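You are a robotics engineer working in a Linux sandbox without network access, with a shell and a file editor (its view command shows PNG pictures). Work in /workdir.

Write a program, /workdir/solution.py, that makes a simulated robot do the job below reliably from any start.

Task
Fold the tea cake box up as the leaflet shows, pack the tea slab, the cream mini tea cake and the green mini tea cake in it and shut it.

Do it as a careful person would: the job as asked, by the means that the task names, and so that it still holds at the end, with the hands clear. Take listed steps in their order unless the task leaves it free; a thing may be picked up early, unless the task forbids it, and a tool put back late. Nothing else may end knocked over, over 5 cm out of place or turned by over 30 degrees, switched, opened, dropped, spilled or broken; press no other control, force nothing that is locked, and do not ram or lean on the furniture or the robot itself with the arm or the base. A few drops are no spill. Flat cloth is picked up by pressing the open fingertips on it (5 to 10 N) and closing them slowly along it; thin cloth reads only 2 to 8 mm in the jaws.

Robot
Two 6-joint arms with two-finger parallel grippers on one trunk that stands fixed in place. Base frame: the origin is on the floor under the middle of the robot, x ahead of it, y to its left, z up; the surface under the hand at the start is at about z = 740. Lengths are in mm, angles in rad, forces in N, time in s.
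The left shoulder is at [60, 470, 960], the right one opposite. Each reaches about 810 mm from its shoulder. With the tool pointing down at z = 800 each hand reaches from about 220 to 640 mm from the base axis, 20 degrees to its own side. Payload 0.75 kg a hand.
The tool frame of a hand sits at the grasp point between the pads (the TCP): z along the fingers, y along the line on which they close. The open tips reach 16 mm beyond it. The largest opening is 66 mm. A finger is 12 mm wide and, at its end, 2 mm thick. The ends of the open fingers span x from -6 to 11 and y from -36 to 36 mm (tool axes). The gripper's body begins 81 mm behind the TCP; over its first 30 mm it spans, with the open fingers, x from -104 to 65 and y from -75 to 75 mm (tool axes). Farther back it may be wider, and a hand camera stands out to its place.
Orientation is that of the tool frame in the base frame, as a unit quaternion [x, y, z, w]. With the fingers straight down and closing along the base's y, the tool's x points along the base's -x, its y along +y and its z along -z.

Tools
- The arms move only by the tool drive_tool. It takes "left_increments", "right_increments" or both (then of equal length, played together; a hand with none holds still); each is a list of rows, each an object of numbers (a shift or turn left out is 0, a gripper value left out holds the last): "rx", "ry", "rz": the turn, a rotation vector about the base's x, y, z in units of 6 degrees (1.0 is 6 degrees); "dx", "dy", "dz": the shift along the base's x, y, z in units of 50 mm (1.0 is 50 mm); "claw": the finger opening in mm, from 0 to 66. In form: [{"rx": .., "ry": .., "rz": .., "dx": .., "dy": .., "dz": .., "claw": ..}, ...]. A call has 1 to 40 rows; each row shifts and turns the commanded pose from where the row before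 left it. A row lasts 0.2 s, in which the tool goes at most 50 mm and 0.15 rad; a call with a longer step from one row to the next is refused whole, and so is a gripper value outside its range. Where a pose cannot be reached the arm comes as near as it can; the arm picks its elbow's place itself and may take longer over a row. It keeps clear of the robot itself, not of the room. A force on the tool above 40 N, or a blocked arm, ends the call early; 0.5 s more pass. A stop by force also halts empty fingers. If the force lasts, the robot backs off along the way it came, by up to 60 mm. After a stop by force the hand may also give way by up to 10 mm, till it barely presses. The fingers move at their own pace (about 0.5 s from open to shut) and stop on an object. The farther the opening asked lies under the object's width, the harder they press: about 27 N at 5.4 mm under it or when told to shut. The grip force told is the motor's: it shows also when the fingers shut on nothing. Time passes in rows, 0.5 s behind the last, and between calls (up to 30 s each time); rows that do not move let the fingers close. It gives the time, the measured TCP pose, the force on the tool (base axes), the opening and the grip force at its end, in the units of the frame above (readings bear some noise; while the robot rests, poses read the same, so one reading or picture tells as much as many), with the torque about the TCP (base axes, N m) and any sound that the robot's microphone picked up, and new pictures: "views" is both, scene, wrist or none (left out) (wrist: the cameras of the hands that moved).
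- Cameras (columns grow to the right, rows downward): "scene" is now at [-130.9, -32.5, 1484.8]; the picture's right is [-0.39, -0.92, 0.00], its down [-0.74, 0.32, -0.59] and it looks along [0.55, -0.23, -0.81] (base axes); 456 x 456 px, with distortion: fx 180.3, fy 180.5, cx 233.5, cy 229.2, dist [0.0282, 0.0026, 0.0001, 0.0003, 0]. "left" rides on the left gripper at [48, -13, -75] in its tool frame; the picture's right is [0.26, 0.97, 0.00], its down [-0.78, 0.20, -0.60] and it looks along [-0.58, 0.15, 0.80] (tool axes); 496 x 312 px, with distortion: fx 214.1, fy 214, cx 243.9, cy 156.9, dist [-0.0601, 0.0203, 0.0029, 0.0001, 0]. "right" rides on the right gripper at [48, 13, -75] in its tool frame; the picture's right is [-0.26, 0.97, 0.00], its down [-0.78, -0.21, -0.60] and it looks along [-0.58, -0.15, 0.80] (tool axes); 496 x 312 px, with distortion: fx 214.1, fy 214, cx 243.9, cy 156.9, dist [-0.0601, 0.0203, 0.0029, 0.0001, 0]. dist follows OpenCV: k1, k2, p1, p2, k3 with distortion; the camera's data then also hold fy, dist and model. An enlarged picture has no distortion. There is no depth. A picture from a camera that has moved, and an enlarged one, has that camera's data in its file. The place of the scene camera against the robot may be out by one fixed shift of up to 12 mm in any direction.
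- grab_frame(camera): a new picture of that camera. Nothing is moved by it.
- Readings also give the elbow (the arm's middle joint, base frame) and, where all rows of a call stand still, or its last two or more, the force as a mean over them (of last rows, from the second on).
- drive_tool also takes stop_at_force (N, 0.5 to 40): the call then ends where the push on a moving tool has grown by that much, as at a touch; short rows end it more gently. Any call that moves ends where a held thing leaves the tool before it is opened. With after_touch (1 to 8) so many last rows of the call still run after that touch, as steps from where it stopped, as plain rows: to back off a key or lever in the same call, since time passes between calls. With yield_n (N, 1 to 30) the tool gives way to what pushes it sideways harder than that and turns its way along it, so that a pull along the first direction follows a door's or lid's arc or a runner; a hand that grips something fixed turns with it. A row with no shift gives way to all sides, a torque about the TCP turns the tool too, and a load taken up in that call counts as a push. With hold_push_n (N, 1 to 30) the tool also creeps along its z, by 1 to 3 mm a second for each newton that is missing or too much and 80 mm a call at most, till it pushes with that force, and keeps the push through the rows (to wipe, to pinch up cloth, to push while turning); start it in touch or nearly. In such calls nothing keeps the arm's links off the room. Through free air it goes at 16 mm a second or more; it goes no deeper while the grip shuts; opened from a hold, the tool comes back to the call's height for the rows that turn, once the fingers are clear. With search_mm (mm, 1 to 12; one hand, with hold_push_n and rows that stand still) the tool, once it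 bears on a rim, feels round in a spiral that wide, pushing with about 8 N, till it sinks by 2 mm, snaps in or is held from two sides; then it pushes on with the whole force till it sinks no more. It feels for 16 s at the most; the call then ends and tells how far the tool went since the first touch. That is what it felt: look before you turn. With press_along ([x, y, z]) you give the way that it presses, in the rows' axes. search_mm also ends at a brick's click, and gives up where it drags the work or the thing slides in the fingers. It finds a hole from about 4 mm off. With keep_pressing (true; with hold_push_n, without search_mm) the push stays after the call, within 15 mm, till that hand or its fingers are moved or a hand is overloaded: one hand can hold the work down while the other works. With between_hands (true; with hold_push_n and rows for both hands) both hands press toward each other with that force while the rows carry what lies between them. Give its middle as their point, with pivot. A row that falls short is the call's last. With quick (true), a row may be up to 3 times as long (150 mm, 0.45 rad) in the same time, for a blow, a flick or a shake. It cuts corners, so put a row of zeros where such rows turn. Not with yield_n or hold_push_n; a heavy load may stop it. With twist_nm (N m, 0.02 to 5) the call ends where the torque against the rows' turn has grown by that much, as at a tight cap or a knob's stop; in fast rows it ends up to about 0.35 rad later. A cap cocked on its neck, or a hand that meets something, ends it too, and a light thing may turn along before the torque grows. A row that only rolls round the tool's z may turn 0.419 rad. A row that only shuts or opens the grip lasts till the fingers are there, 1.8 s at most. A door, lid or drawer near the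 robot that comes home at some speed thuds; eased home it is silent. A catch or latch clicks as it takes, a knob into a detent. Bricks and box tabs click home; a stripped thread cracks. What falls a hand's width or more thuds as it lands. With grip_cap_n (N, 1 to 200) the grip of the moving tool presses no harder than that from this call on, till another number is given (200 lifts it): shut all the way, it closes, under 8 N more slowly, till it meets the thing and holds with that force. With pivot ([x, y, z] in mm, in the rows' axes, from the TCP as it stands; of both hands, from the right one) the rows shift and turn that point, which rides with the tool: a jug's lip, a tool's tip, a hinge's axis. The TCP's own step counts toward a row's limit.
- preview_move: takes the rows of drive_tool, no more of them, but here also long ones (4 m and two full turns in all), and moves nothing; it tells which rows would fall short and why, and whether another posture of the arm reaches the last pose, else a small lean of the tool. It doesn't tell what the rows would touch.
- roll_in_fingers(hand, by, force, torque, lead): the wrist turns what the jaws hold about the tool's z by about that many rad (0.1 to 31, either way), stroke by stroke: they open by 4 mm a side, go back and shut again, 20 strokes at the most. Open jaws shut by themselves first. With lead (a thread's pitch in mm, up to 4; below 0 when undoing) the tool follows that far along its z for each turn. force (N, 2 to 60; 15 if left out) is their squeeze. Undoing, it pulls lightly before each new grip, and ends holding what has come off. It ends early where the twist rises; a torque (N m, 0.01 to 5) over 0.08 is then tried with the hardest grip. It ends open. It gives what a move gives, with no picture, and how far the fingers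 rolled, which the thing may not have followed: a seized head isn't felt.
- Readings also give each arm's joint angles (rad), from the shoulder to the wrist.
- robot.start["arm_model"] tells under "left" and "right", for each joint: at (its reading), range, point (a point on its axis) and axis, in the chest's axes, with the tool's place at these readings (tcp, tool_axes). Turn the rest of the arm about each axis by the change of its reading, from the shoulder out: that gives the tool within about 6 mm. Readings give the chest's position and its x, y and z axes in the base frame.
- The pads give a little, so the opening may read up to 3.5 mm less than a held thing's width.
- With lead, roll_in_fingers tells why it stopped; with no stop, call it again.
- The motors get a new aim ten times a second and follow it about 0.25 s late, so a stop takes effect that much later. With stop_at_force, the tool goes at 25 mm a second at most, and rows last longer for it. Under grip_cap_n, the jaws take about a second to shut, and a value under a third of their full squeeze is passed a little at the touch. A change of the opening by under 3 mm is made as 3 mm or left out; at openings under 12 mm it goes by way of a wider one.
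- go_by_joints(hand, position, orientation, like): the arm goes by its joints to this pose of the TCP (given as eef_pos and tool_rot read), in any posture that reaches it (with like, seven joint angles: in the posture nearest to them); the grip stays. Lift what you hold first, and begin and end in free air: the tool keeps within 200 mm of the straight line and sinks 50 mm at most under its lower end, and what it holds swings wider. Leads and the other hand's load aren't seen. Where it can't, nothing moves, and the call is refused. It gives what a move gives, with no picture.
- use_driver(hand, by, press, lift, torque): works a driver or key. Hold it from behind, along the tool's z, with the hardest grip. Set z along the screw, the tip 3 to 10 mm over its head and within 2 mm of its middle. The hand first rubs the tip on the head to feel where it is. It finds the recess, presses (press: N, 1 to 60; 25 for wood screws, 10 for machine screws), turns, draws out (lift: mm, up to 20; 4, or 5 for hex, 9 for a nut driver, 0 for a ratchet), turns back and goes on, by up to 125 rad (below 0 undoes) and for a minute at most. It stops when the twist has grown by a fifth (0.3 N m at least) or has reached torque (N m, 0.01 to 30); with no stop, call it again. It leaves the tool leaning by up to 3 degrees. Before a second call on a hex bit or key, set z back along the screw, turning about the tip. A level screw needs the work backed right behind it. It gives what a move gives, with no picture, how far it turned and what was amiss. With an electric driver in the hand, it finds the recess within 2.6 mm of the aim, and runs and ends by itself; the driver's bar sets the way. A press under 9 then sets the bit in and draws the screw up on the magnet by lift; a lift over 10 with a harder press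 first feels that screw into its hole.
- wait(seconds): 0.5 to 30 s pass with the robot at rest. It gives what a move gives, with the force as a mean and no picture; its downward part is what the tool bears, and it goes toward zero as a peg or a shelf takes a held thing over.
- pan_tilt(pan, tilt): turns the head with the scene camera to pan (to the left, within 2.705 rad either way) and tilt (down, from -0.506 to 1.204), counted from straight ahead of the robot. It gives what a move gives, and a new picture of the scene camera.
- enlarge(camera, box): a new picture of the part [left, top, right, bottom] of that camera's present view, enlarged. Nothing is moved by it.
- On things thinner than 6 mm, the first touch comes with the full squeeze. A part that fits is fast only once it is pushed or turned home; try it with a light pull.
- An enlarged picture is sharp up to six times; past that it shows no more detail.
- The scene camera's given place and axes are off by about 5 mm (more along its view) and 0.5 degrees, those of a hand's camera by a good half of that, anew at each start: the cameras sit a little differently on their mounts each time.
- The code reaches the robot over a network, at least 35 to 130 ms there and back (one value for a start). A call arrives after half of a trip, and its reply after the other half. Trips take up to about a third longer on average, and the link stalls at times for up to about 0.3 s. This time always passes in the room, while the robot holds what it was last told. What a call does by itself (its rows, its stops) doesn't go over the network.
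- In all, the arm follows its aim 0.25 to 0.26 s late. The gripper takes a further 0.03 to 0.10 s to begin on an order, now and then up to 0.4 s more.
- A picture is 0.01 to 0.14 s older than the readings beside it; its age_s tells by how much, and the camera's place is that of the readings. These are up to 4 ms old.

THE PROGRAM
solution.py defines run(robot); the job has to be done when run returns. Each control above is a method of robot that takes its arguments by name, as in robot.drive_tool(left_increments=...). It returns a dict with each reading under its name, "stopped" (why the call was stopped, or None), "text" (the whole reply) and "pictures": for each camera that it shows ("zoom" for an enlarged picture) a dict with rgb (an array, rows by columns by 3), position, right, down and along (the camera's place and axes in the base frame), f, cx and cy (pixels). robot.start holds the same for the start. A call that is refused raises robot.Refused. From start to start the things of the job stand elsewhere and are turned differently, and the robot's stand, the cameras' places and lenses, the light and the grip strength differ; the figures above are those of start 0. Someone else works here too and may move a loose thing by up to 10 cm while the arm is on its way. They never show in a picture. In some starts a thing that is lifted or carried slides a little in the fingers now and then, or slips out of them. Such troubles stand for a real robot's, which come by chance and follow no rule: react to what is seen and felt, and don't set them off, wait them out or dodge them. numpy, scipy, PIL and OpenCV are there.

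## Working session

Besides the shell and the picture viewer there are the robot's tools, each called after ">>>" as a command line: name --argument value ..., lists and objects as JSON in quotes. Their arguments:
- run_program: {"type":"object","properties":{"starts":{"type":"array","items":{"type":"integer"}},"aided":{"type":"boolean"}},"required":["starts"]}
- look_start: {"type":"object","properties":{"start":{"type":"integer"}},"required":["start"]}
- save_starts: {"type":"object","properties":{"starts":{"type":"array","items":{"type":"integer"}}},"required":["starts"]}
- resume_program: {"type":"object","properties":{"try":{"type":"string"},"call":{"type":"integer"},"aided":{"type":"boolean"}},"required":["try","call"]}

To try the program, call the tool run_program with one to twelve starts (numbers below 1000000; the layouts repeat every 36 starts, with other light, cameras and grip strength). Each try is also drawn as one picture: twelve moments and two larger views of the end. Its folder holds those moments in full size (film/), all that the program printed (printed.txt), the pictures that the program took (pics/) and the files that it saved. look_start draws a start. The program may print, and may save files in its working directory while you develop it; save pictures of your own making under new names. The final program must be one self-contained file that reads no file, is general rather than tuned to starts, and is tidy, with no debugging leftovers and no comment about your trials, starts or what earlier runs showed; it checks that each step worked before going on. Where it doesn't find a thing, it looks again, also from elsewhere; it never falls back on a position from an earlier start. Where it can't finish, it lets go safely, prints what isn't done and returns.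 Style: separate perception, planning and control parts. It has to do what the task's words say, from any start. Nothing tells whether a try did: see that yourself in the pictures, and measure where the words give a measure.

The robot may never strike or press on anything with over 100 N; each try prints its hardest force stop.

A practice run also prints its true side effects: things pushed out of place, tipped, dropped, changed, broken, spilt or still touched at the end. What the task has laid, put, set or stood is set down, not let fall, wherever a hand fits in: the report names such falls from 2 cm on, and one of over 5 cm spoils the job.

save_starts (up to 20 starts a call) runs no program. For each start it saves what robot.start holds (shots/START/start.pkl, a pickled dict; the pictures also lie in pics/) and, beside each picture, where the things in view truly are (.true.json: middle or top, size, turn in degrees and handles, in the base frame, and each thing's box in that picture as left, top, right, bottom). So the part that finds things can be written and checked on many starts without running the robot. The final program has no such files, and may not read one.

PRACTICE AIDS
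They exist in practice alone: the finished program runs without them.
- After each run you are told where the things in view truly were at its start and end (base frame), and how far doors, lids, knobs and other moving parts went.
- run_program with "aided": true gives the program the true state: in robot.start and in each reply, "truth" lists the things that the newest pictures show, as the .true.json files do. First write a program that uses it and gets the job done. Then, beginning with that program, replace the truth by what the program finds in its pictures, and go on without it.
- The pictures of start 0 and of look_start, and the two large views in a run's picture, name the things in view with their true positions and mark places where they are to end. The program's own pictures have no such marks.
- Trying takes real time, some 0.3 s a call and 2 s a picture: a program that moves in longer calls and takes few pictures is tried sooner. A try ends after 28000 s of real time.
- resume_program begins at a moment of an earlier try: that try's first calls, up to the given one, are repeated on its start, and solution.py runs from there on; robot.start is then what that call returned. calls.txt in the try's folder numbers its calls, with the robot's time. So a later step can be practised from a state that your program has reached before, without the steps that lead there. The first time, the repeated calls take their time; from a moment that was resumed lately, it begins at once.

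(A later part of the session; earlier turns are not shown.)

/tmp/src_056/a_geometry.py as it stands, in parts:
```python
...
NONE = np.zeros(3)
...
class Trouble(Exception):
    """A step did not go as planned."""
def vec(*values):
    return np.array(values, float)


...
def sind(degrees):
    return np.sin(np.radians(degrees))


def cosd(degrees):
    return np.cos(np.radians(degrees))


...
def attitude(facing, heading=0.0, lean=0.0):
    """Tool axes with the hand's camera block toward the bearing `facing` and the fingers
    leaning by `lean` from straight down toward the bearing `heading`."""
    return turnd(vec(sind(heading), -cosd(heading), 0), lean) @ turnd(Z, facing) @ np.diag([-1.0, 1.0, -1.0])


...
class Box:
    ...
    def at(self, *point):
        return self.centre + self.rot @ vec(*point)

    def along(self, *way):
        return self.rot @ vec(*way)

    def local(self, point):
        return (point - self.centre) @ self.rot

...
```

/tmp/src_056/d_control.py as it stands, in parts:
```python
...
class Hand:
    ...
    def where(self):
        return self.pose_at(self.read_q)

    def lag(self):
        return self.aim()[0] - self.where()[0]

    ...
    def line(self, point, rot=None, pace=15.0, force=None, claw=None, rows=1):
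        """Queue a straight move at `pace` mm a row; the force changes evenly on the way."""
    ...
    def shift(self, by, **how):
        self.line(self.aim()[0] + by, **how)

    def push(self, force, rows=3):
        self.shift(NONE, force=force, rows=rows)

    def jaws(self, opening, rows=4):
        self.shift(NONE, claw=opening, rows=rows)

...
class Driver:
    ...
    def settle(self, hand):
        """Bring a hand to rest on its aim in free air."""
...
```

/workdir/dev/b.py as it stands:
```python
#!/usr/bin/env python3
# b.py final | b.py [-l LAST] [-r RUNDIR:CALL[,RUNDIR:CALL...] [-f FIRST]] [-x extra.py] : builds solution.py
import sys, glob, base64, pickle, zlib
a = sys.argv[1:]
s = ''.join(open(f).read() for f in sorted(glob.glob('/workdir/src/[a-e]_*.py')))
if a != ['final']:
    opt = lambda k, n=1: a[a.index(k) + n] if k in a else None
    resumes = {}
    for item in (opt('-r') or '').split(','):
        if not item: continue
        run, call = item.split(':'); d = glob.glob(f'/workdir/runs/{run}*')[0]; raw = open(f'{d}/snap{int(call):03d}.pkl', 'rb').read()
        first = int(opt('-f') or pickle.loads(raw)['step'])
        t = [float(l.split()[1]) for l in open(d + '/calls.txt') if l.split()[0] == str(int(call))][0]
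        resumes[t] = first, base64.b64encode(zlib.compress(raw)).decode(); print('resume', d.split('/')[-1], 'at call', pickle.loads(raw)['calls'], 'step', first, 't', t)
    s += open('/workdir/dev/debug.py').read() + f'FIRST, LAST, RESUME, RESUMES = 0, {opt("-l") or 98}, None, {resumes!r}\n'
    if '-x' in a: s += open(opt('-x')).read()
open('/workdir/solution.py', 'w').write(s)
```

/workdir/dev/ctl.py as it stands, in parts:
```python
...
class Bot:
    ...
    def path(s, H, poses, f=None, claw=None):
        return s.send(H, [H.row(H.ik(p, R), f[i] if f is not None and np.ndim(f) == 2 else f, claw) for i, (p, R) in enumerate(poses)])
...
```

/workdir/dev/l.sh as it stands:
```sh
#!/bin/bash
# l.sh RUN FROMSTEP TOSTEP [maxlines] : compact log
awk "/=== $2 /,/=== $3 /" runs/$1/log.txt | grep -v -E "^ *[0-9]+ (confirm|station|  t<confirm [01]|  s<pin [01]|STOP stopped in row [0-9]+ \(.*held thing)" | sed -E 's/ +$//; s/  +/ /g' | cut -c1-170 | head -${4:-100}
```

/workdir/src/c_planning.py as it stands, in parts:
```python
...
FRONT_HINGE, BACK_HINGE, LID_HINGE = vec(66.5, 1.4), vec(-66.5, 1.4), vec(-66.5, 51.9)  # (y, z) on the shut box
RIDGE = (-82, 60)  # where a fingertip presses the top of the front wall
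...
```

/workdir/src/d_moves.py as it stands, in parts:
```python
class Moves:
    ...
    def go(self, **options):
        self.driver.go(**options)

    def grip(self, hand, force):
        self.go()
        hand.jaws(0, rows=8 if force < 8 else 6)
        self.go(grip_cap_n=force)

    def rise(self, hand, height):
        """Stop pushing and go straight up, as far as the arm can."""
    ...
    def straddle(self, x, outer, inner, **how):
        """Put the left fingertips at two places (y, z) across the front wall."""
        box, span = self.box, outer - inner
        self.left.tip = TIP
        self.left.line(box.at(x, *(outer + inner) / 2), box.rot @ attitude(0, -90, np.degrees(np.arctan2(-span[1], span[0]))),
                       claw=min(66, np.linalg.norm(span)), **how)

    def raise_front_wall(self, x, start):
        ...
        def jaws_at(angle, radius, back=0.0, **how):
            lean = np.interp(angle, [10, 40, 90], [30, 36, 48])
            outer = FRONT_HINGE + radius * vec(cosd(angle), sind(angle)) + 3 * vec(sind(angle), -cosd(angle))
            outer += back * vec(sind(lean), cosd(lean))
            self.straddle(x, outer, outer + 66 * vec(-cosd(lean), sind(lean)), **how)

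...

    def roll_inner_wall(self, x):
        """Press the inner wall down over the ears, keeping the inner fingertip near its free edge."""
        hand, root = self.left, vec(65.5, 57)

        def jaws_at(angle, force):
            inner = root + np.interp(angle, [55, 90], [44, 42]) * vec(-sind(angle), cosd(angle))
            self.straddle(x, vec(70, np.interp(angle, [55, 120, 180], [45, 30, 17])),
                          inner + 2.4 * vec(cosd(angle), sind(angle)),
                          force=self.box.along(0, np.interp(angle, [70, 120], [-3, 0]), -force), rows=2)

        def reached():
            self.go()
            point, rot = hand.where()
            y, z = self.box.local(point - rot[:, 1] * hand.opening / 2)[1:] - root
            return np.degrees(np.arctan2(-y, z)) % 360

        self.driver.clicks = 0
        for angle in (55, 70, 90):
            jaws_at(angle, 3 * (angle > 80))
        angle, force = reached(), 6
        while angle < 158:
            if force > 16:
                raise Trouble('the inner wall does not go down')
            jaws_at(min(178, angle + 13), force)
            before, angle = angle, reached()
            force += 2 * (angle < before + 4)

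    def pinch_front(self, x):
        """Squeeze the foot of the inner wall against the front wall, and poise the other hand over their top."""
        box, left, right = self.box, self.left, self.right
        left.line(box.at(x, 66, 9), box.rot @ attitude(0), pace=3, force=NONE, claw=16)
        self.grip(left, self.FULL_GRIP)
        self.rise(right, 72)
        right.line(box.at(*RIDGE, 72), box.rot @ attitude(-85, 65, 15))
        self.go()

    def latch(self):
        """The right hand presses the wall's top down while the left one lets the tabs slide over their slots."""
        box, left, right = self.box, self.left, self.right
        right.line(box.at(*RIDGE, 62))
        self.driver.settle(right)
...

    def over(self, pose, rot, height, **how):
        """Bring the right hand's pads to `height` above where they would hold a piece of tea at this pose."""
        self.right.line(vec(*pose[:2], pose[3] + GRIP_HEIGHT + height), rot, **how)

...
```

>>> resume_program --try "056_start1" --call 170 --aided true

```text
start 1: the program ran to its end; ended at 681 s after 121 calls; force stops 0; side effects: none; picture: runs/060_start1/film.png
truly, at the start (base frame, mm): tea cake box middle [455.0, 257.0, 741.0], turned 142.0 degrees; tea slab middle [436.0, -70.0, 750.0], turned 70.0 degrees; tea cake box inside top [454.0, 256.0, 743.0], turned 142.0 degrees; mini tea cake middle [320.0, -108.0, 750.0], turned -62.0 degrees; mini tea cake middle [542.0, -185.0, 750.0], turned -139.0 degrees; tea cake box lid flap middle [294.0, 52.0, 741.0], turned to 0.0 degrees (shut 90.0, open 0.0); tea cake box left lid wing middle [430.0, 46.0, 741.0], turned to 0.0 degrees (shut 90.0, open 0.0); tea cake box lid middle [345.0, 117.0, 741.0], turned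 to -0.0 degrees (shut 90.0, open 0.0); tea cake box right lid wing middle [256.0, 183.0, 741.0], turned to 0.0 degrees (shut 90.0, open 0.0); tea cake box back wall middle [398.0, 185.0, 741.0], turned to -0.0 degrees (shut 90.0, open 0.0); tea cake box left back ear middle [494.0, 110.0, 741.0], turned to 0.0 degrees (shut 90.0, open 0.0); tea cake box right back ear middle [303.0, 260.0, 741.0], turned to 0.0 degrees (shut 90.0, open 0.0); tea cake box right side middle [359.0, 332.0, 741.0], turned to 0.0 degrees (shut 90.0, open 0.0); tea cake box left side middle [550.0, 182.0, 741.0], turned to 0.0 degrees (shut 90.0, open 0.0); tea cake box front wall middle [511.0, 329.0, 741.0], turned to -0.0 degrees (shut 90.0, open 0.0); tea cake box right front ear middle [416.0, 405.0, 741.0], turned to -0.0 degrees (shut 90.0, open 0.0)
truly, at the end (base frame, mm): tea cake box middle [391.0, 53.0, 742.0], turned 179.0 degrees; tea slab middle [430.0, -404.0, 750.0], turned -179.0 degrees; tea cake box inside top [391.0, 52.0, 743.0], turned 179.0 degrees; mini tea cake middle [338.0, -306.0, 750.0], turned -62.0 degrees; mini tea cake middle [517.0, -306.0, 750.0], turned -139.0 degrees; blue sample tube middle [478.0, -560.0, 803.0], turned -90.0 degrees; tea cake box lid flap middle [385.0, -207.0, 742.0], turned to 0.2 degrees (shut 90.0, open 0.0); filling block middle [450.0, -620.0, 754.0], turned -90.0 degrees; tea cake box wall top middle [392.0, 117.0, 792.0], turned to 80.3 degrees (shut 90.0, open 0.0); tea cake box front wall middle [392.0, 120.0, 767.0], turned to 89.5 degrees (shut 90.0, open 0.0); tea cake box inner wall middle [392.0, 113.0, 768.0], turned to 98.7 degrees (shut 90.0, open 0.0); tea cake box right lid wing middle [276.0, -125.0, 742.0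], turned to 0.3 degrees (shut 90.0, open 0.0); tea cake box lid middle [387.0, -125.0, 742.0], turned to 0.1 degrees (shut 90.0, open 0.0); tea cake box left lid wing middle [497.0, -130.0, 742.0], turned to 0.3 degrees (shut 90.0, open 0.0); tea cake box right side middle [294.0, 56.0, 767.0], turned to 88.9 degrees (shut 90.0, open 0.0)
truly, parts that move: tea cake box lid flap turns from 90 (shut) to 0 (open) degrees: 0 at the start, 0 to 0.2 on the way, 0.2 at the end; tea cake box left lid wing turns from 90 (shut) to 0 (open) degrees: 0 at the start, 0 to 0.3 on the way, 0.3 at the end; tea cake box lid turns from 90 (shut) to 0 (open) degrees: -0 at the start, -0.1 to 0.1 on the way, 0.1 at the end; tea cake box right lid wing turns from 90 (shut) to 0 (open) degrees: 0 at the start, 0 to 0.4 on the way, 0.3 at the end; tea cake box back wall turns from 90 (shut) to 0 (open) degrees: -0 at the start, -0.5 to 0.2 on the way, -0.1 at the end; tea cake box left back ear turns from 90 (shut) to 0 (open) degrees: 0 at the start, -31.5 to 172 on the way, 93.5 at the end; tea cake box right back ear turns from 90 (shut) to 0 (open) degrees: 0 at the start, -68.1 to 172 on the way, 94.9 at the end; tea cake box right side turns from 90 (shut) to 0 (open) degrees: 0 at the start, 0 to 159.1 on the way, 88.9 at the end
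The box is folded, packed and shut.
291 end t=681 fw=89 top=81 inn=98 bw=0 lid=0 flap=0 FS=90 Ffe=90 Fbe=94 Fw=0 NS=88 Nfe=90 Nbe=96 Nw=0
```

```bash
cd /workdir; dev/l.sh 060_start1 4 10 80 | grep -v -E "pry|bite|touch_down|pin "
```

```text
171 === 4 fold the far front ear in t=382
176 swing_ear L[56,44,74] e[1,1,1] F[1,0,-3] o66 Ffe=77 FS=67
177 pinch_ear L[94,22,29] e[0,1,3] F[-9,10,4] o9 Ffe=172 FS=88
178 pinch_ear L[88,80,74] e[0,0,0] F[0,0,-4] o66 Ffe=94 FS=78
179 nudge_wall L[119,17,75] e[2,2,-1] F[1,-1,-3] o66 FS=81
185 t<look 0.99/421 [398.5 54. 0.7] err [ 0.5 -1. -0.3] FS=82(81) Ffe=94(94)
185 === 5 fold the near back ear in t=418
190 swing_ear R[-55,-43,74] e[0,0,1] F[0,1,-4] o66 Nbe=83
191 pinch_ear R[-93,-20,30] e[1,1,4] F[-4,-8,2] o9 Nbe=172 NS=90
192 pinch_ear R[-89,-78,76] e[-1,2,2] F[-1,1,-4] o64 Nbe=95 NS=82 box=[399, 54, 1]
198 t<look 1.00/428 [399.2 52.7 0.6] err [ 1.2 -1.3 -0.4] NS=81(82) Nbe=96(95)
198 === 6 fold the near front ear in t=458
203 swing_ear L[-54,44,74] e[2,1,1] F[0,0,-4] o66 Nfe=81 NS=75
204 pinch_ear L[-93,22,27] e[1,1,1] F[-1,3,7] o9 Nfe=172 NS=92
205 pinch_ear L[-86,78,76] e[2,-1,2] F[0,-1,-3] o64 Nfe=94 NS=80
206 nudge_wall L[-118,14,76] e[-1,-1,0] F[1,0,-3] o64 NS=84
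212 t<look 1.01/435 [399.8 53.3 0.6] err [ 0.8 -0.7 0.6] NS=83(84) Nfe=95(94)
212 === 7 bend the inner wall up t=501
219 drag L[-18,46,2] e[-2,2,-1] F[2,-2,5] o0 R[-23,-234,4] e[-5,0,1] F[2,0,4] o0 box=[385, 50, 0]
221 t<look 0.99/424 [385.5 48.7 -0.2] err [ 0.5 -1.3 -0.2]
238 t<look 1.00/422 [384.5 47.7 -1.8] err [ 0.5 -1.3 0.2] fw=0(0) inn=14(14) FS=82(81) NS=83(84) inn=14 top=1
238 === 8 crease the inner wall t=557
245 push_over L[5,85,4] e[5,6,-1] F[-4,9,20] o36 R[-5,-36,3] e[-5,4,0] F[-2,-2,20] o0 inn=154 top=26
246 push_over L[-1,162,94] e[-1,2,0] F[5,-5,-3] o35 R[-5,-36,3] e[-5,4,0] F[-2,-2,21] o0 inn=85 top=10
252 t<look 1.00/421 [384.9 47.5 -1.8] err [ 0.9 -1.5 0.2] fw=1(-0) inn=86(85) FS=82(81) NS=83(84)
252 === 9 roll the front wall over the ears t=595
257 nudge_wall L[118,16,74] e[1,1,-2] F[0,0,-2] o66 box=[385, 49, -2]
258 nudge_wall L[-118,14,76] e[-1,-1,0] F[1,0,-2] o66
259 grip L[58,125,32] e[0,2,0] F[0,-1,2] o46
260 grip L[58,125,31] e[0,2,-1] F[0,-1,4] o2 inn=81 top=8
261 lift_front_wall L[59,116,54] e[1,2,0] F[0,-1,2] o66 inn=67 fw=14
262 raise_front_wall L[58,54,69] e[0,5,-1] F[-2,4,2] o66 inn=68 top=9 fw=80 FS=79
263 roll_inner_wall L[58,49,46] e[0,2,-2] F[-4,6,3] o52 inn=86 top=10 fw=85
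264 roll_inner_wall L[58,46,44] e[0,-1,1] F[-3,3,6] o50 inn=88 fw=89 Ffe=100 FS=80
265 roll_inner_wall L[58,44,42] e[0,-3,3] F[-3,2,8] o49 inn=90 Nfe=100 fw=91 Ffe=103 FS=82
266 roll_inner_wall L[58,44,41] e[0,-4,4] F[-4,3,11] o48 inn=92 Nfe=105
267 roll_inner_wall L[58,44,40] e[0,-4,4] F[-4,2,14] o47 inn=94 FS=83
268 roll_inner_wall L[52,54,22] e[-6,5,-13] F[-3,3,3] o45 inn=120 top=14 Nfe=89 fw=87 Ffe=89 FS=87 NS=87
269 roll_inner_wall L[50,55,13] e[-8,0,-12] F[-5,4,5] o30 inn=133 top=18 fw=90 FS=88 NS=88
270 roll_inner_wall L[51,60,10] e[-7,0,-9] F[-7,7,8] o21 inn=128 top=37
271 grip L[51,60,9] e[-7,-6,0] F[4,-8,-2] o17 inn=126 top=42
272 grip L[52,64,8] e[-6,-2,-1] F[0,-3,-4] o8 inn=122 top=57 FS=89
273 pinch_front R[-85,63,79] e[-3,3,7] F[-3,-10,0] o0 inn=121 top=59 box=[389, 52, -2]
274 s<try_front 0.95/145 [389.2 51.8 -1.7] err [ 0.2 -0.2 0.3]
278 grip R[-82,58,55] e[0,-2,1] F[1,8,30] o0 box=[390, 52, -2] TILT 1
279 grip L[53,63,10] e[-2,1,1] F[1,-1,-4] o8 inn=119 top=60 box=[390, 52, -2] TILT 1
280 latch L[54,62,11] e[-1,1,1] F[2,-2,-2] o30 inn=90 top=77 Nfe=92 Ffe=91
281 grip L[54,64,10] e[-1,3,1] F[0,-1,0] o12 inn=106 top=69 FS=88 box=[391, 54, -1]
282 latch L[55,64,11] e[1,3,2] F[3,-2,-1] o30 inn=108
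283 grip L[55,64,11] e[1,3,2] F[2,-3,0] o8 inn=110 top=71 Nfe=90 Ffe=90
284 latch L[55,64,11] e[1,3,2] F[2,-2,-1] o30 inn=99 top=82 HEARD click, click
285 latch L[55,64,11] e[1,3,2] F[2,-2,-1] o60 R[-82,58,54] e[0,-2,-1] F[-3,-6,1] o0 top=80 fw=90
291 t<look 1.00/395 [391.1 52.5 -1.2] err [ 0.1 -0.5 -0.2] fw=89(90) FS=90(89) NS=88(89)
291 end t=681 fw=89 top=81 inn=98 bw=0 lid=0 flap=0 FS=90 Ffe=90 Fbe=94 Fw=0 NS=88 Nfe=90 Nbe=96 Nw=0
```

>>> resume_program --try "056_start5" --call 127 --aided true

```text
start 5: the program ran to its end; ended at 660 s after 144 calls; force stops 0; side effects: none; picture: runs/061_start5/film.png
truly, at the start (base frame, mm): tea cake box middle [394.0, 104.0, 741.0], turned 177.0 degrees; tea slab middle [381.0, -268.0, 750.0], turned 155.0 degrees; tea cake box inside top [393.0, 102.0, 743.0], turned 177.0 degrees; mini tea cake middle [490.0, -294.0, 750.0], turned -36.0 degrees; mini tea cake middle [350.0, -437.0, 750.0], turned 154.0 degrees; tea cake box back wall middle [389.0, 12.0, 741.0], turned to -0.0 degrees (shut 90.0, open 0.0); tea cake box right back ear middle [268.0, 19.0, 741.0], turned to 0.0 degrees (shut 90.0, open 0.0); tea cake box right side middle [272.0, 110.0, 741.0], turned to 0.0 degrees (shut 90.0, open 0.0); tea cake box lid middle [385.0, -74.0, 741.0], turned to -0.0 degrees (shut 90.0, open 0.0); tea cake box right lid wing middle [274.0, -71.0, 741.0], turned to 0.0 degrees (shut 90.0, open 0.0); tea cake box front wall middle [398.0, 196.0, 741.0], turned to -0.0 degrees (shut 90.0, open 0.0); tea cake box right front ear middle [277.0, 202.0, 741.0], turned to -0.0 degrees (shut 90.0, open 0.0); tea cake box left back ear middle [510.0, 7.0, 741.0], turned to 0.0 degrees (shut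 90.0, open 0.0); tea cake box left side middle [515.0, 98.0, 741.0], turned to 0.0 degrees (shut 90.0, open 0.0); tea cake box wall top middle [400.0, 224.0, 741.0], turned to -0.0 degrees (shut 90.0, open 0.0); tea cake box left lid wing middle [495.0, -83.0, 741.0], turned to 0.0 degrees (shut 90.0, open 0.0)
truly, at the end (base frame, mm): tea cake box middle [386.0, 51.0, 741.0], turned 179.0 degrees; tea slab middle [339.0, -305.0, 750.0], turned -180.0 degrees; tea cake box inside top [386.0, 50.0, 743.0], turned 179.0 degrees; mini tea cake middle [490.0, -294.0, 750.0], turned -36.0 degrees; mini tea cake middle [350.0, -437.0, 750.0], turned 154.0 degrees; tea cake box lid flap middle [383.0, -209.0, 742.0], turned to 0.2 degrees (shut 90.0, open 0.0); tea cake box wall top middle [387.0, 115.0, 792.0], turned to 82.1 degrees (shut 90.0, open 0.0); leaflet middle [643.0, 285.0, 873.0], turned -82.0 degrees; tea cake box front wall middle [387.0, 118.0, 767.0], turned to 89.5 degrees (shut 90.0, open 0.0); tea cake box right lid wing middle [274.0, -129.0, 742.0], turned to 0.2 degrees (shut 90.0, open 0.0); tea cake box inner wall middle [387.0, 111.0, 768.0], turned to 97.0 degrees (shut 90.0, open 0.0); tea cake box lid middle [384.0, -127.0, 742.0], turned to 0.0 degrees (shut 90.0, open 0.0); tea cake box left lid wing middle [495.0, -131.0, 742.0], turned to 0.3 degrees (shut 90.0, open 0.0); blue sample tube middle [428.0, -760.0, 803.0], turned -90.0 degrees; tea cake box right side middle [289.0, 52.0, 767.0], turned to 89.0 degrees (shut 90.0, open 0.0); tea cake box back wall middle [385.0, -41.0, 741.0], turned to 0.0 degrees (shut 90.0, open 0.0)
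truly, parts that move: tea cake box back wall turns from 90 (shut) to 0 (open) degrees: -0 at the start, -0.7 to 0.6 on the way, 0 at the end; tea cake box right back ear turns from 90 (shut) to 0 (open) degrees: 0 at the start, -48.9 to 172 on the way, 95.5 at the end; tea cake box right side turns from 90 (shut) to 0 (open) degrees: 0 at the start, 0 to 153.6 on the way, 89 at the end; tea cake box lid turns from 90 (shut) to 0 (open) degrees: -0 at the start, -0.2 to 0.2 on the way, 0 at the end; tea cake box right lid wing turns from 90 (shut) to 0 (open) degrees: 0 at the start, 0 to 0.3 on the way, 0.2 at the end; tea cake box front wall turns from 90 (shut) to 0 (open) degrees: -0 at the start, -0.1 to 92.1 on the way, 89.5 at the end; tea cake box right front ear turns from 90 (shut) to 0 (open) degrees: -0 at the start, -49 to 172 on the way, 89.6 at the end; tea cake box left back ear turns from 90 (shut) to 0 (open) degrees: 0 at the start, -30.5 to 172 on the way, 94.4 at the end
226 TROUBLE the inner wall does not go down
The box is folded, packed and shut.
271 end t=660 fw=89 top=81 inn=98 bw=0 lid=0 flap=0 FS=90 Ffe=90 Fbe=95 Fw=0 NS=88 Nfe=90 Nbe=97 Nw=0
```

>>> resume_program --try "056_start8" --call 146 --aided true

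```text
start 8: the program ran to its end; ended at 656 s after 131 calls; force stops 0; side effects: none; picture: runs/062_start8/film.png
truly, at the start (base frame, mm): tea cake box middle [343.0, 135.0, 741.0], turned 179.0 degrees; tea slab middle [426.0, -229.0, 750.0], turned 161.0 degrees; tea cake box inside top [343.0, 133.0, 743.0], turned 179.0 degrees; mini tea cake middle [356.0, -328.0, 750.0], turned 5.0 degrees; mini tea cake middle [311.0, -215.0, 750.0], turned 135.0 degrees; tea cake box back wall middle [341.0, 43.0, 741.0], turned to -0.0 degrees (shut 90.0, open 0.0); tea cake box lid middle [340.0, -43.0, 741.0], turned to -0.0 degrees (shut 90.0, open 0.0); tea cake box left back ear middle [463.0, 42.0, 741.0], turned to 0.0 degrees (shut 90.0, open 0.0); tea cake box right back ear middle [220.0, 46.0, 741.0], turned to 0.0 degrees (shut 90.0, open 0.0); tea cake box lid flap middle [338.0, -125.0, 741.0], turned to 0.0 degrees (shut 90.0, open 0.0); tea cake box left side middle [465.0, 133.0, 741.0], turned to 0.0 degrees (shut 90.0, open 0.0); tea cake box left lid wing middle [450.0, -48.0, 741.0], turned to 0.0 degrees (shut 90.0, open 0.0); tea cake box right side middle [221.0, 137.0, 741.0], turned to 0.0 degrees (shut 90.0, open 0.0); tea cake box right lid wing middle [229.0, -44.0, 741.0], turned to 0.0 degrees (shut 90.0, open 0.0); tea cake box front wall middle [345.0, 227.0, 741.0], turned to -0.0 degrees (shut 90.0, open 0.0); tea cake box wall top middle [345.0, 255.0, 741.0], turned to -0.0 degrees (shut 90.0, open 0.0)
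truly, at the end (base frame, mm): tea cake box middle [363.0, 57.0, 741.0], turned 180.0 degrees; tea slab middle [376.0, -430.0, 750.0], turned 0.0 degrees; tea cake box inside top [363.0, 55.0, 743.0], turned 180.0 degrees; mini tea cake middle [356.0, -328.0, 750.0], turned 5.0 degrees; mini tea cake middle [436.0, -303.0, 750.0], turned 135.0 degrees; tea cake box lid flap middle [361.0, -204.0, 742.0], turned to 0.3 degrees (shut 90.0, open 0.0); leaflet middle [618.0, 323.0, 873.0], turned -90.0 degrees; tea cake box wall top middle [363.0, 120.0, 792.0], turned to 85.2 degrees (shut 90.0, open 0.0); blue sample tube middle [378.0, -710.0, 803.0], turned -90.0 degrees; tea cake box front wall middle [363.0, 123.0, 767.0], turned to 89.4 degrees (shut 90.0, open 0.0); tea cake box inner wall middle [363.0, 116.0, 767.0], turned to 94.0 degrees (shut 90.0, open 0.0); tea cake box lid middle [362.0, -122.0, 742.0], turned to -0.1 degrees (shut 90.0, open 0.0); tea cake box right lid wing middle [251.0, -124.0, 742.0], turned to 0.4 degrees (shut 90.0, open 0.0); tea cake box left lid wing middle [472.0, -125.0, 742.0], turned to 0.4 degrees (shut 90.0, open 0.0); tea cake box right side middle [266.0, 57.0, 767.0], turned to 89.1 degrees (shut 90.0, open 0.0); filling block middle [350.0, -770.0, 754.0], turned -90.0 degrees
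truly, parts that move: tea cake box back wall turns from 90 (shut) to 0 (open) degrees: -0 at the start, -1.2 to 1.6 on the way, 0 at the end; tea cake box lid turns from 90 (shut) to 0 (open) degrees: -0 at the start, -0.3 to 0.2 on the way, -0.1 at the end; tea cake box left back ear turns from 90 (shut) to 0 (open) degrees: 0 at the start, -45.7 to 172 on the way, 93.1 at the end; tea cake box right back ear turns from 90 (shut) to 0 (open) degrees: 0 at the start, -66.5 to 172 on the way, 94.7 at the end; tea cake box lid flap turns from 90 (shut) to 0 (open) degrees: 0 at the start, 0 to 0.3 on the way, 0.3 at the end; tea cake box left side turns from 90 (shut) to 0 (open) degrees: 0 at the start, 0 to 152.7 on the way, 89.1 at the end; tea cake box left lid wing turns from 90 (shut) to 0 (open) degrees: 0 at the start, 0 to 0.4 on the way, 0.4 at the end; tea cake box right side turns from 90 (shut) to 0 (open) degrees: 0 at the start, 0 to 159.7 on the way, 89.1 at the end
The box is folded, packed and shut.
277 end t=655 fw=89 top=81 inn=98 bw=0 lid=0 flap=0 FS=90 Ffe=90 Fbe=94 Fw=0 NS=89 Nfe=90 Nbe=96 Nw=0
```

```bash
cd /workdir; for r in 061_start5 062_start8; do dev/l.sh $r 8 10 80 | grep -v -E "pry|bite|touch_down|pin |push_over"; done
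```

```text
194 === 8 crease the inner wall t=476
208 t<look 0.99/462 [382.6 47.2 -2.1] err [ 1.6 -1.8 -0.1] fw=0(0) inn=86(84) FS=82(80) NS=82(83)
208 === 9 roll the front wall over the ears t=515
213 nudge_wall L[118,18,77] e[1,3,1] F[0,0,-4] o66
214 nudge_wall L[-117,16,78] e[0,1,2] F[0,1,-3] o66
215 grip L[58,126,34] e[0,3,2] F[1,-1,2] o45
216 grip L[59,124,33] e[1,1,1] F[1,-2,3] o2 inn=82 top=7
217 lift_front_wall L[58,115,55] e[0,1,1] F[2,-2,2] o66 inn=67 top=8 fw=14
218 raise_front_wall L[58,53,70] e[0,5,1] F[-1,4,3] o66 fw=80 FS=78
219 roll_inner_wall L[57,49,48] e[-1,2,0] F[-5,6,4] o52 inn=86 top=10 fw=84 Ffe=96
220 roll_inner_wall L[57,46,45] e[-1,-1,2] F[-3,3,7] o49 inn=87 fw=89 Ffe=103 FS=80
221 roll_inner_wall L[57,44,44] e[-1,-4,4] F[-5,3,8] o49 inn=88 Nfe=103 fw=92 Ffe=107 FS=82
222 roll_inner_wall L[57,44,43] e[-1,-4,4] F[-4,3,10] o48 inn=90 Nfe=108 FS=83
223 roll_inner_wall L[57,44,43] e[-1,-4,5] F[-3,3,14] o48 inn=91
224 roll_inner_wall L[57,44,42] e[-1,-4,5] F[-3,4,16] o47 FS=84
225 roll_inner_wall L[57,44,41] e[-1,-4,5] F[0,0,17] o46 inn=94 Nfe=107 Ffe=106 NS=84
226 roll_inner_wall L[57,45,41] e[-1,-4,5] F[-2,1,17] o46 inn=96 FS=85
226 TROUBLE the inner wall does not go down
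227 let_go L[58,46,39] e[0,-2,3] F[-4,2,3] o44 R[-6,-33,4] e[-1,4,2] F[1,0,10] o0 inn=101 top=11 Nfe=99 fw=88 Ffe=100 FS=86 NS=86
228 let_go L[58,46,39] e[0,-2,3] F[2,0,2] o66 inn=85 top=10 Nfe=95 fw=71 Ffe=95 FS=80 NS=83
234 t<look 0.95/513 [383.3 46.7 -2.2] err [ 1.3 -1.3 -0.2] fw=52(52) FS=82(80) NS=83(83) fw=52
239 nudge_wall L[119,17,77] e[2,2,1] F[-1,1,-4] o66
240 nudge_wall L[-117,16,77] e[0,1,1] F[0,1,-2] o66
241 raise_front_wall L[55,49,71] e[-3,0,2] F[-1,2,2] o66 fw=85 box=[383, 49, -2]
242 roll_inner_wall L[55,48,47] e[-3,2,-1] F[-6,7,2] o52 inn=88 fw=82
243 roll_inner_wall L[55,46,43] e[-3,-1,0] F[-5,4,5] o50 inn=92 fw=88 Ffe=101 FS=82
244 roll_inner_wall L[55,48,37] e[-3,0,-2] F[-4,4,4] o46 inn=103 top=12 Nfe=92 fw=86 Ffe=96 FS=86 NS=84
245 roll_inner_wall L[54,51,31] e[-4,2,-2] F[-5,4,3] o42 inn=114 Nfe=89 Ffe=89 NS=86
246 roll_inner_wall L[54,53,26] e[-4,1,-2] F[-6,4,2] o34 inn=125 top=14 fw=89 FS=87 NS=87
247 roll_inner_wall L[54,54,23] e[-4,-2,0] F[-5,4,4] o27 inn=132 top=17 fw=90
249 roll_inner_wall L[55,57,16] e[-3,-2,-4] F[-6,8,6] o23 inn=129 top=30 FS=88 NS=88
250 roll_inner_wall L[55,61,15] e[-3,-1,-3] F[-9,10,9] o18 inn=126 top=44
252 grip L[56,60,11] e[-2,-6,2] F[3,-5,2] o16 inn=124
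253 grip L[56,63,10] e[-2,-3,1] F[3,-4,2] o8 inn=122 top=58 Nfe=90 Ffe=90
254 pinch_front R[-85,58,71] e[-3,-2,-1] F[-4,-10,1] o0 inn=121 top=59 box=[384, 49, -2] TILT 1
255 s<try_front 0.95/157 [385.5 47.4 -2.1] err [ 1.5 -1.6 -0.1] box=[384, 49, -2] TILT 1
258 grip R[-82,59,56] e[0,-1,2] F[1,4,32] o0
259 grip L[56,63,10] e[0,-3,1] F[2,-4,0] o8 inn=120 top=60
260 latch L[56,65,10] e[0,-1,1] F[-1,0,0] o30 inn=95 top=74
261 grip L[56,66,10] e[0,0,1] F[2,-2,0] o8 inn=109 top=71 box=[386, 51, -1]
262 latch L[56,66,10] e[0,0,1] F[-1,0,-1] o30 inn=98 top=83 HEARD click, click
263 latch L[57,66,10] e[1,0,1] F[0,1,0] o60 R[-82,59,55] e[0,-1,0] F[-1,0,5] o0 fw=90
271 t<look 0.99/470 [387.3 49.6 -0.9] err [ 1.3 -1.4 0.1] fw=89(90) FS=90(89) NS=88(89)
271 end t=660 fw=89 top=81 inn=98 bw=0 lid=0 flap=0 FS=90 Ffe=90 Fbe=95 Fw=0 NS=88 Nfe=90 Nbe=97 Nw=0
223 === 8 crease the inner wall t=543
237 t<look 0.97/415 [353.5 48.9 -1.1] err [-4.5 -2.1 -0.1] fw=-1(-0) inn=88(85) FS=84(83) NS=85(85)
237 === 9 roll the front wall over the ears t=579
242 grip L[59,123,32] e[1,0,0] F[1,0,2] o46
243 grip L[58,123,31] e[0,0,-1] F[2,-1,4] o2 inn=82 top=8
244 lift_front_wall L[59,115,53] e[1,1,-1] F[2,-1,2] o66 inn=67 fw=16
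245 raise_front_wall L[60,53,70] e[2,4,0] F[0,4,2] o66 top=9 fw=79 FS=81
246 roll_inner_wall L[58,49,47] e[0,2,-1] F[-5,6,4] o51 inn=88 top=11 fw=81
247 roll_inner_wall L[58,47,43] e[0,0,0] F[-3,3,5] o49 inn=93 fw=86 Ffe=100 FS=82
248 roll_inner_wall L[57,51,34] e[-1,4,-4] F[-5,4,4] o46 inn=109 top=13 fw=81 Nfe=89 Ffe=89 FS=88 NS=87
249 roll_inner_wall L[57,53,28] e[-1,2,-3] F[-4,5,3] o39 inn=120 top=14 fw=85 FS=89 NS=89
250 roll_inner_wall L[56,54,22] e[-2,0,-3] F[-3,4,4] o31 inn=131 top=15 fw=89 Nfe=90
251 roll_inner_wall L[56,56,21] e[-2,-2,0] F[-5,5,6] o24 inn=135 top=18 fw=90 Ffe=90
252 roll_inner_wall L[56,57,20] e[-2,-3,1] F[-6,7,7] o22 inn=133 top=26
253 roll_inner_wall L[56,58,20] e[-2,-3,2] F[-6,6,7] o21 inn=132 top=29
254 roll_inner_wall L[56,60,19] e[-2,-3,2] F[-6,6,11] o19 inn=130 top=35
255 grip L[56,58,17] e[-2,-8,8] F[3,-6,2] o17 inn=129 top=36
256 grip L[57,61,17] e[-1,-5,8] F[0,-5,1] o11 inn=126 top=47
257 pinch_front R[-83,61,74] e[-1,1,2] F[-4,-11,1] o0 inn=122 top=58 box=[363, 54, -1] TILT 2
258 s<try_front 0.87/129 [357.8 52.2 -0.6] err [-5.2 -1.8 0.4] box=[363, 54, -1] TILT 2
262 grip R[-83,58,55] e[-1,-2,1] F[0,1,33] o0 inn=120 top=59 box=[363, 54, -1] TILT 1
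263 grip L[57,63,16] e[3,0,7] F[2,-2,-1] o8 NS=90 box=[363, 54, -1] TILT 1
264 latch L[57,64,16] e[2,1,7] F[-3,2,0] o30 inn=88 top=80 fw=89 FS=88 NS=88
265 grip L[57,64,16] e[2,1,7] F[-2,2,0] o15 inn=92 top=77 box=[364, 57, 1]
266 latch L[56,65,16] e[2,1,7] F[-4,4,1] o30
267 grip L[57,64,16] e[2,1,7] F[0,-1,2] o14 inn=98 top=73
268 latch L[58,65,17] e[4,2,8] F[0,0,0] o30
269 grip L[59,65,17] e[4,2,8] F[0,0,1] o8 inn=109 top=71 fw=90 box=[363, 56, 0] TILT 1
270 latch L[58,65,17] e[3,2,8] F[-3,3,1] o30 inn=95 top=86 HEARD click, click
271 latch L[57,65,17] e[3,2,8] F[-3,3,0] o60 R[-82,58,53] e[0,-2,-1] F[-1,-6,6] o0 inn=94 bw=-1 box=[363, 56, 0] TILT 2
277 t<look 0.99/413 [358.5 54.5 -0.6] err [-4.5 -2.5 -0.6] fw=89(89) FS=90(89) NS=89(89) bw=0
277 end t=655 fw=89 top=81 inn=98 bw=0 lid=0 flap=0 FS=90 Ffe=90 Fbe=94 Fw=0 NS=89 Nfe=90 Nbe=96 Nw=0
```

```bash
cd /workdir; awk '/=== 9 /,0' runs/062_start8/log.txt | grep -n STOP | cut -c1-200; awk '/=== 9 /,0' runs/061_start5/log.txt | grep STOP | cut -c1-200; ls runs/062_start8/pics | tail -12; ls runs/062_start8/ | grep -E "o25|o26"
```

```text
248 STOP stopped in row 2 (left hand): the held thing left the tool; the commanded pose is now the measured one
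251 STOP stopped in row 4 (left hand): the held thing left the tool; the commanded pose is now the measured one
279_zoom.json
279_zoom.png
281_left.json
281_left.png
299_right.json
299_right.png
315_left.json
315_left.png
316_right.json
316_right.png
319_zoom.json
319_zoom.png
o258_right.jpg
```

```bash
cd /workdir; python3 - <<'EOF'
import sys; sys.path.insert(0,'dev'); from sub import sub
s=open('src/d_moves.py').read()
a=s.index('    def roll_inner_wall'); b=s.index('    def over(self, pose')
s=s[:a]+'''    def roll_inner_wall(self, x):
        """Press the inner wall down over the ears. The front wall is held back until the inner wall slopes down;
        if it came upright sooner, it would drag the ears inward, where they prop the inner wall up."""
        hand = self.left

        def wall_at(angle):
            fold = np.interp(angle, [105, 125, 145], [80, 84, 89])
            return vec(cosd(fold), sind(fold))

        def jaws_at(angle, force):
            wall, way = wall_at(angle), vec(-sind(angle), cosd(angle))
            outer = FRONT_HINGE + np.interp(angle, [55, 120, 180], [44, 29, 16]) * wall + vec(3.2, 0)
            inner = FRONT_HINGE + 55.5 * wall - vec(1, 0) + 41 * way + 2.4 * vec(way[1], -way[0])
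            back = np.interp(angle, [115, 135], [0.4, 0]) * (force - 3)
            self.straddle(x, outer, inner, force=self.box.along(0, back, -force), rows=2)

        def reached(aim):
            self.go()
            point, rot = hand.where()
            y, z = self.box.local(point - rot[:, 1] * hand.opening / 2)[1:] - FRONT_HINGE - 55.5 * wall_at(aim)
            return np.degrees(np.arctan2(-y, z)) % 360

        self.driver.clicks = 0
        for aim in (55, 70, 90):
            jaws_at(aim, 3 * (aim > 80))
        angle, force = reached(aim), 5
        while angle < 155:
            if force > 16:
                raise Trouble('the inner wall does not go down')
            aim = min(178, angle + 13)
            jaws_at(aim, force)
            before, angle = angle, reached(aim)
            force += 2 * (angle < before + 4)

    def pinch_front(self, x):
        """Squeeze the foot of the inner wall against the front wall, and poise the other hand over their top."""
        box, left, right = self.box, self.left, self.right
        left.line(box.at(x, 66, 15), box.rot @ attitude(0), pace=3, force=-3 * Z, claw=16)
        left.line(box.at(x, 66, 10), pace=2)
        self.grip(left, self.FULL_GRIP)
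        self.rise(right, 72)
        right.line(box.at(*RIDGE, 72), box.rot @ attitude(-85, 65, 15))
        self.go()

    def latch(self):
        """The right hand presses the wall's top down while the left one lets the tabs slide over their slots."""
        box, left, right = self.box, self.left, self.right
        right.line(box.at(*RIDGE, 62))
        self.driver.settle(right)
        right.line(box.at(*RIDGE, 54.5), force=-27 * Z, rows=6)
        self.go()
        for _ in range(5):
            if right.lag()[2] > 10:
                raise Trouble('the fingertip slipped off the front wall')
            left.jaws(15, rows=5)
            self.go()
            if self.driver.clicks > 1:
                right.push(NONE)
                left.shift(NONE, force=NONE, claw=50, rows=4)
                return self.go()
            self.grip(left, self.FULL_GRIP)
        raise Trouble('the tabs do not click into their slots')

'''+s[b:]
open('src/d_moves.py','w').write(s)
sub('src/d_moves.py',("            self.straddle(x, outer, outer + 66 * vec(-cosd(lean), sind(lean)), **how)",
"            opening = np.interp(angle, [15, 30, 45, 55], [42, 46, 58, 66])\n            self.straddle(x, outer, outer + opening * vec(-cosd(lean), sind(lean)), **how)"))
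EOF
python3 dev/b.py -l 9 -r 060_start1:252,061_start5:208,062_start8:237
```

```text
resume 060_start1 at call 252 step 9 t 595.4
resume 061_start5 at call 208 step 9 t 515.2
resume 062_start8 at call 237 step 9 t 579.0
```

>>> resume_program --try "060_start1" --call 252 --aided true

```text
start 1: the program ran to its end; ended at 678 s after 42 calls; force stops 0; side effects: none; picture: runs/063_start1/film.png
truly, at the start (base frame, mm): tea cake box middle [455.0, 257.0, 741.0], turned 142.0 degrees; tea slab middle [436.0, -70.0, 750.0], turned 70.0 degrees; tea cake box inside top [454.0, 256.0, 743.0], turned 142.0 degrees; mini tea cake middle [320.0, -108.0, 750.0], turned -62.0 degrees; mini tea cake middle [542.0, -185.0, 750.0], turned -139.0 degrees; tea cake box lid flap middle [294.0, 52.0, 741.0], turned to 0.0 degrees (shut 90.0, open 0.0); tea cake box left lid wing middle [430.0, 46.0, 741.0], turned to 0.0 degrees (shut 90.0, open 0.0); tea cake box lid middle [345.0, 117.0, 741.0], turned to -0.0 degrees (shut 90.0, open 0.0); tea cake box right lid wing middle [256.0, 183.0, 741.0], turned to 0.0 degrees (shut 90.0, open 0.0); tea cake box back wall middle [398.0, 185.0, 741.0], turned to -0.0 degrees (shut 90.0, open 0.0); tea cake box left back ear middle [494.0, 110.0, 741.0], turned to 0.0 degrees (shut 90.0, open 0.0); tea cake box right back ear middle [303.0, 260.0, 741.0], turned to 0.0 degrees (shut 90.0, open 0.0); tea cake box right side middle [359.0, 332.0, 741.0], turned to 0.0 degrees (shut 90.0, open 0.0); tea cake box left side middle [550.0, 182.0, 741.0], turned to 0.0 degrees (shut 90.0, open 0.0); tea cake box front wall middle [511.0, 329.0, 741.0], turned to -0.0 degrees (shut 90.0, open 0.0); tea cake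 box right front ear middle [416.0, 405.0, 741.0], turned to -0.0 degrees (shut 90.0, open 0.0)
truly, at the end (base frame, mm): tea cake box middle [386.0, 52.0, 742.0], turned 179.0 degrees; tea slab middle [430.0, -404.0, 750.0], turned -179.0 degrees; tea cake box inside top [385.0, 50.0, 743.0], turned 179.0 degrees; mini tea cake middle [338.0, -306.0, 750.0], turned -62.0 degrees; mini tea cake middle [517.0, -306.0, 750.0], turned -139.0 degrees; blue sample tube middle [478.0, -560.0, 803.0], turned -90.0 degrees; tea cake box lid flap middle [379.0, -208.0, 742.0], turned to 0.2 degrees (shut 90.0, open 0.0); filling block middle [450.0, -620.0, 754.0], turned -90.0 degrees; tea cake box wall top middle [387.0, 115.0, 792.0], turned to 82.7 degrees (shut 90.0, open 0.0); tea cake box front wall middle [387.0, 119.0, 767.0], turned to 89.5 degrees (shut 90.0, open 0.0); tea cake box inner wall middle [387.0, 111.0, 768.0], turned to 96.5 degrees (shut 90.0, open 0.0); tea cake box lid middle [381.0, -126.0, 742.0], turned to -0.0 degrees (shut 90.0, open 0.0); tea cake box right lid wing middle [271.0, -127.0, 742.0], turned to 0.2 degrees (shut 90.0, open 0.0); tea cake box left lid wing middle [492.0, -132.0, 742.0], turned to 0.3 degrees (shut 90.0, open 0.0); tea cake box right side middle [289.0, 54.0, 767.0], turned to 90.6 degrees (shut 90.0, open 0.0)
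truly, parts that move: tea cake box lid flap turns from 90 (shut) to 0 (open) degrees: 0 at the start, 0 to 0.2 on the way, 0.2 at the end; tea cake box left lid wing turns from 90 (shut) to 0 (open) degrees: 0 at the start, 0 to 0.3 on the way, 0.3 at the end; tea cake box lid turns from 90 (shut) to 0 (open) degrees: -0 at the start, -0.2 to 0.1 on the way, -0 at the end; tea cake box right lid wing turns from 90 (shut) to 0 (open) degrees: 0 at the start, 0 to 0.3 on the way, 0.2 at the end; tea cake box back wall turns from 90 (shut) to 0 (open) degrees: -0 at the start, -0.3 to 0.2 on the way, -0 at the end; tea cake box left back ear turns from 90 (shut) to 0 (open) degrees: 0 at the start, 0 to 93.8 on the way, 93.6 at the end; tea cake box right back ear turns from 90 (shut) to 0 (open) degrees: 0 at the start, -33.8 to 172 on the way, 94.9 at the end; tea cake box right side turns from 90 (shut) to 0 (open) degrees: 0 at the start, 0 to 92 on the way, 90.6 at the end
The box is folded, packed and shut.
294 end t=678 fw=89 top=81 inn=98 bw=0 lid=0 flap=0 FS=92 Ffe=90 Fbe=94 Fw=0 NS=90 Nfe=90 Nbe=96 Nw=0
```

>>> resume_program --try "061_start5" --call 208 --aided true

```text
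start 5: the program ran to its end; ended at 813 s after 127 calls; force stops 0; side effects: none; picture: runs/064_start5/film.png
truly, at the start (base frame, mm): tea cake box middle [394.0, 104.0, 741.0], turned 177.0 degrees; tea slab middle [381.0, -268.0, 750.0], turned 155.0 degrees; tea cake box inside top [393.0, 102.0, 743.0], turned 177.0 degrees; mini tea cake middle [490.0, -294.0, 750.0], turned -36.0 degrees; mini tea cake middle [350.0, -437.0, 750.0], turned 154.0 degrees; tea cake box back wall middle [389.0, 12.0, 741.0], turned to -0.0 degrees (shut 90.0, open 0.0); tea cake box right back ear middle [268.0, 19.0, 741.0], turned to 0.0 degrees (shut 90.0, open 0.0); tea cake box right side middle [272.0, 110.0, 741.0], turned to 0.0 degrees (shut 90.0, open 0.0); tea cake box lid middle [385.0, -74.0, 741.0], turned to -0.0 degrees (shut 90.0, open 0.0); tea cake box right lid wing middle [274.0, -71.0, 741.0], turned to 0.0 degrees (shut 90.0, open 0.0); tea cake box front wall middle [398.0, 196.0, 741.0], turned to -0.0 degrees (shut 90.0, open 0.0); tea cake box right front ear middle [277.0, 202.0, 741.0], turned to -0.0 degrees (shut 90.0, open 0.0); tea cake box left back ear middle [510.0, 7.0, 741.0], turned to 0.0 degrees (shut 90.0, open 0.0); tea cake box left side middle [515.0, 98.0, 741.0], turned to 0.0 degrees (shut 90.0, open 0.0); tea cake box wall top middle [400.0, 224.0, 741.0], turned to -0.0 degrees (shut 90.0, open 0.0); tea cake box left lid wing middle [495.0, -83.0, 741.0], turned to 0.0 degrees (shut 90.0, open 0.0)
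truly, at the end (base frame, mm): tea cake box middle [384.0, 50.0, 742.0], turned 178.0 degrees; tea slab middle [339.0, -305.0, 750.0], turned -180.0 degrees; tea cake box inside top [384.0, 49.0, 743.0], turned 178.0 degrees; mini tea cake middle [490.0, -294.0, 750.0], turned -36.0 degrees; mini tea cake middle [350.0, -437.0, 750.0], turned 154.0 degrees; tea cake box lid flap middle [374.0, -210.0, 742.0], turned to 0.2 degrees (shut 90.0, open 0.0); tea cake box wall top middle [389.0, 153.0, 781.0], turned to 10.1 degrees (shut 90.0, open 0.0); tea cake box inner wall middle [388.0, 135.0, 799.0], turned to 85.0 degrees (shut 90.0, open 0.0); tea cake box front wall middle [388.0, 134.0, 760.0], turned to 47.5 degrees (shut 90.0, open 0.0); tea cake box right front ear middle [317.0, 115.0, 770.0], turned to 92.5 degrees (shut 90.0, open 0.0); leaflet middle [643.0, 285.0, 873.0], turned -82.0 degrees; tea cake box lid middle [377.0, -128.0, 742.0], turned to -0.1 degrees (shut 90.0, open 0.0); tea cake box right lid wing middle [266.0, -126.0, 742.0], turned to 0.2 degrees (shut 90.0, open 0.0); tea cake box left front ear middle [459.0, 109.0, 771.0], turned to 93.1 degrees (shut 90.0, open 0.0); tea cake box left lid wing middle [487.0, -135.0, 742.0], turned to 0.3 degrees (shut 90.0, open 0.0); blue sample tube middle [428.0, -760.0, 803.0], turned -90.0 degrees
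truly, parts that move: tea cake box back wall turns from 90 (shut) to 0 (open) degrees: -0 at the start, -0.3 to 0.2 on the way, 0.1 at the end; tea cake box right back ear turns from 90 (shut) to 0 (open) degrees: 0 at the start, -33.9 to 172 on the way, 95.4 at the end; tea cake box right side turns from 90 (shut) to 0 (open) degrees: 0 at the start, 0 to 92 on the way, 83.2 at the end; tea cake box lid turns from 90 (shut) to 0 (open) degrees: -0 at the start, -0.3 to 0.2 on the way, -0.1 at the end; tea cake box right lid wing turns from 90 (shut) to 0 (open) degrees: 0 at the start, 0 to 0.3 on the way, 0.2 at the end; tea cake box front wall turns from 90 (shut) to 0 (open) degrees: -0 at the start, -0.1 to 87.7 on the way, 47.5 at the end; tea cake box right front ear turns from 90 (shut) to 0 (open) degrees: -0 at the start, -34.1 to 172 on the way, 92.5 at the end; tea cake box left back ear turns from 90 (shut) to 0 (open) degrees: 0 at the start, 0 to 94.8 on the way, 94.6 at the end
228 TROUBLE the inner wall does not go down
252 TROUBLE the inner wall does not go down
276 TROUBLE the inner wall does not go down
301 TROUBLE the inner wall does not go down
325 TROUBLE the inner wall does not go down
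333 TROUBLE the inner wall does not go down
Stopped, because the inner wall does not go down. Not done: roll the front wall over the ears
335 end t=813 fw=48 top=10 inn=85 bw=0 lid=0 flap=0 FS=82 Ffe=95 Fbe=95 Fw=0 NS=83 Nfe=95 Nbe=96 Nw=0
```

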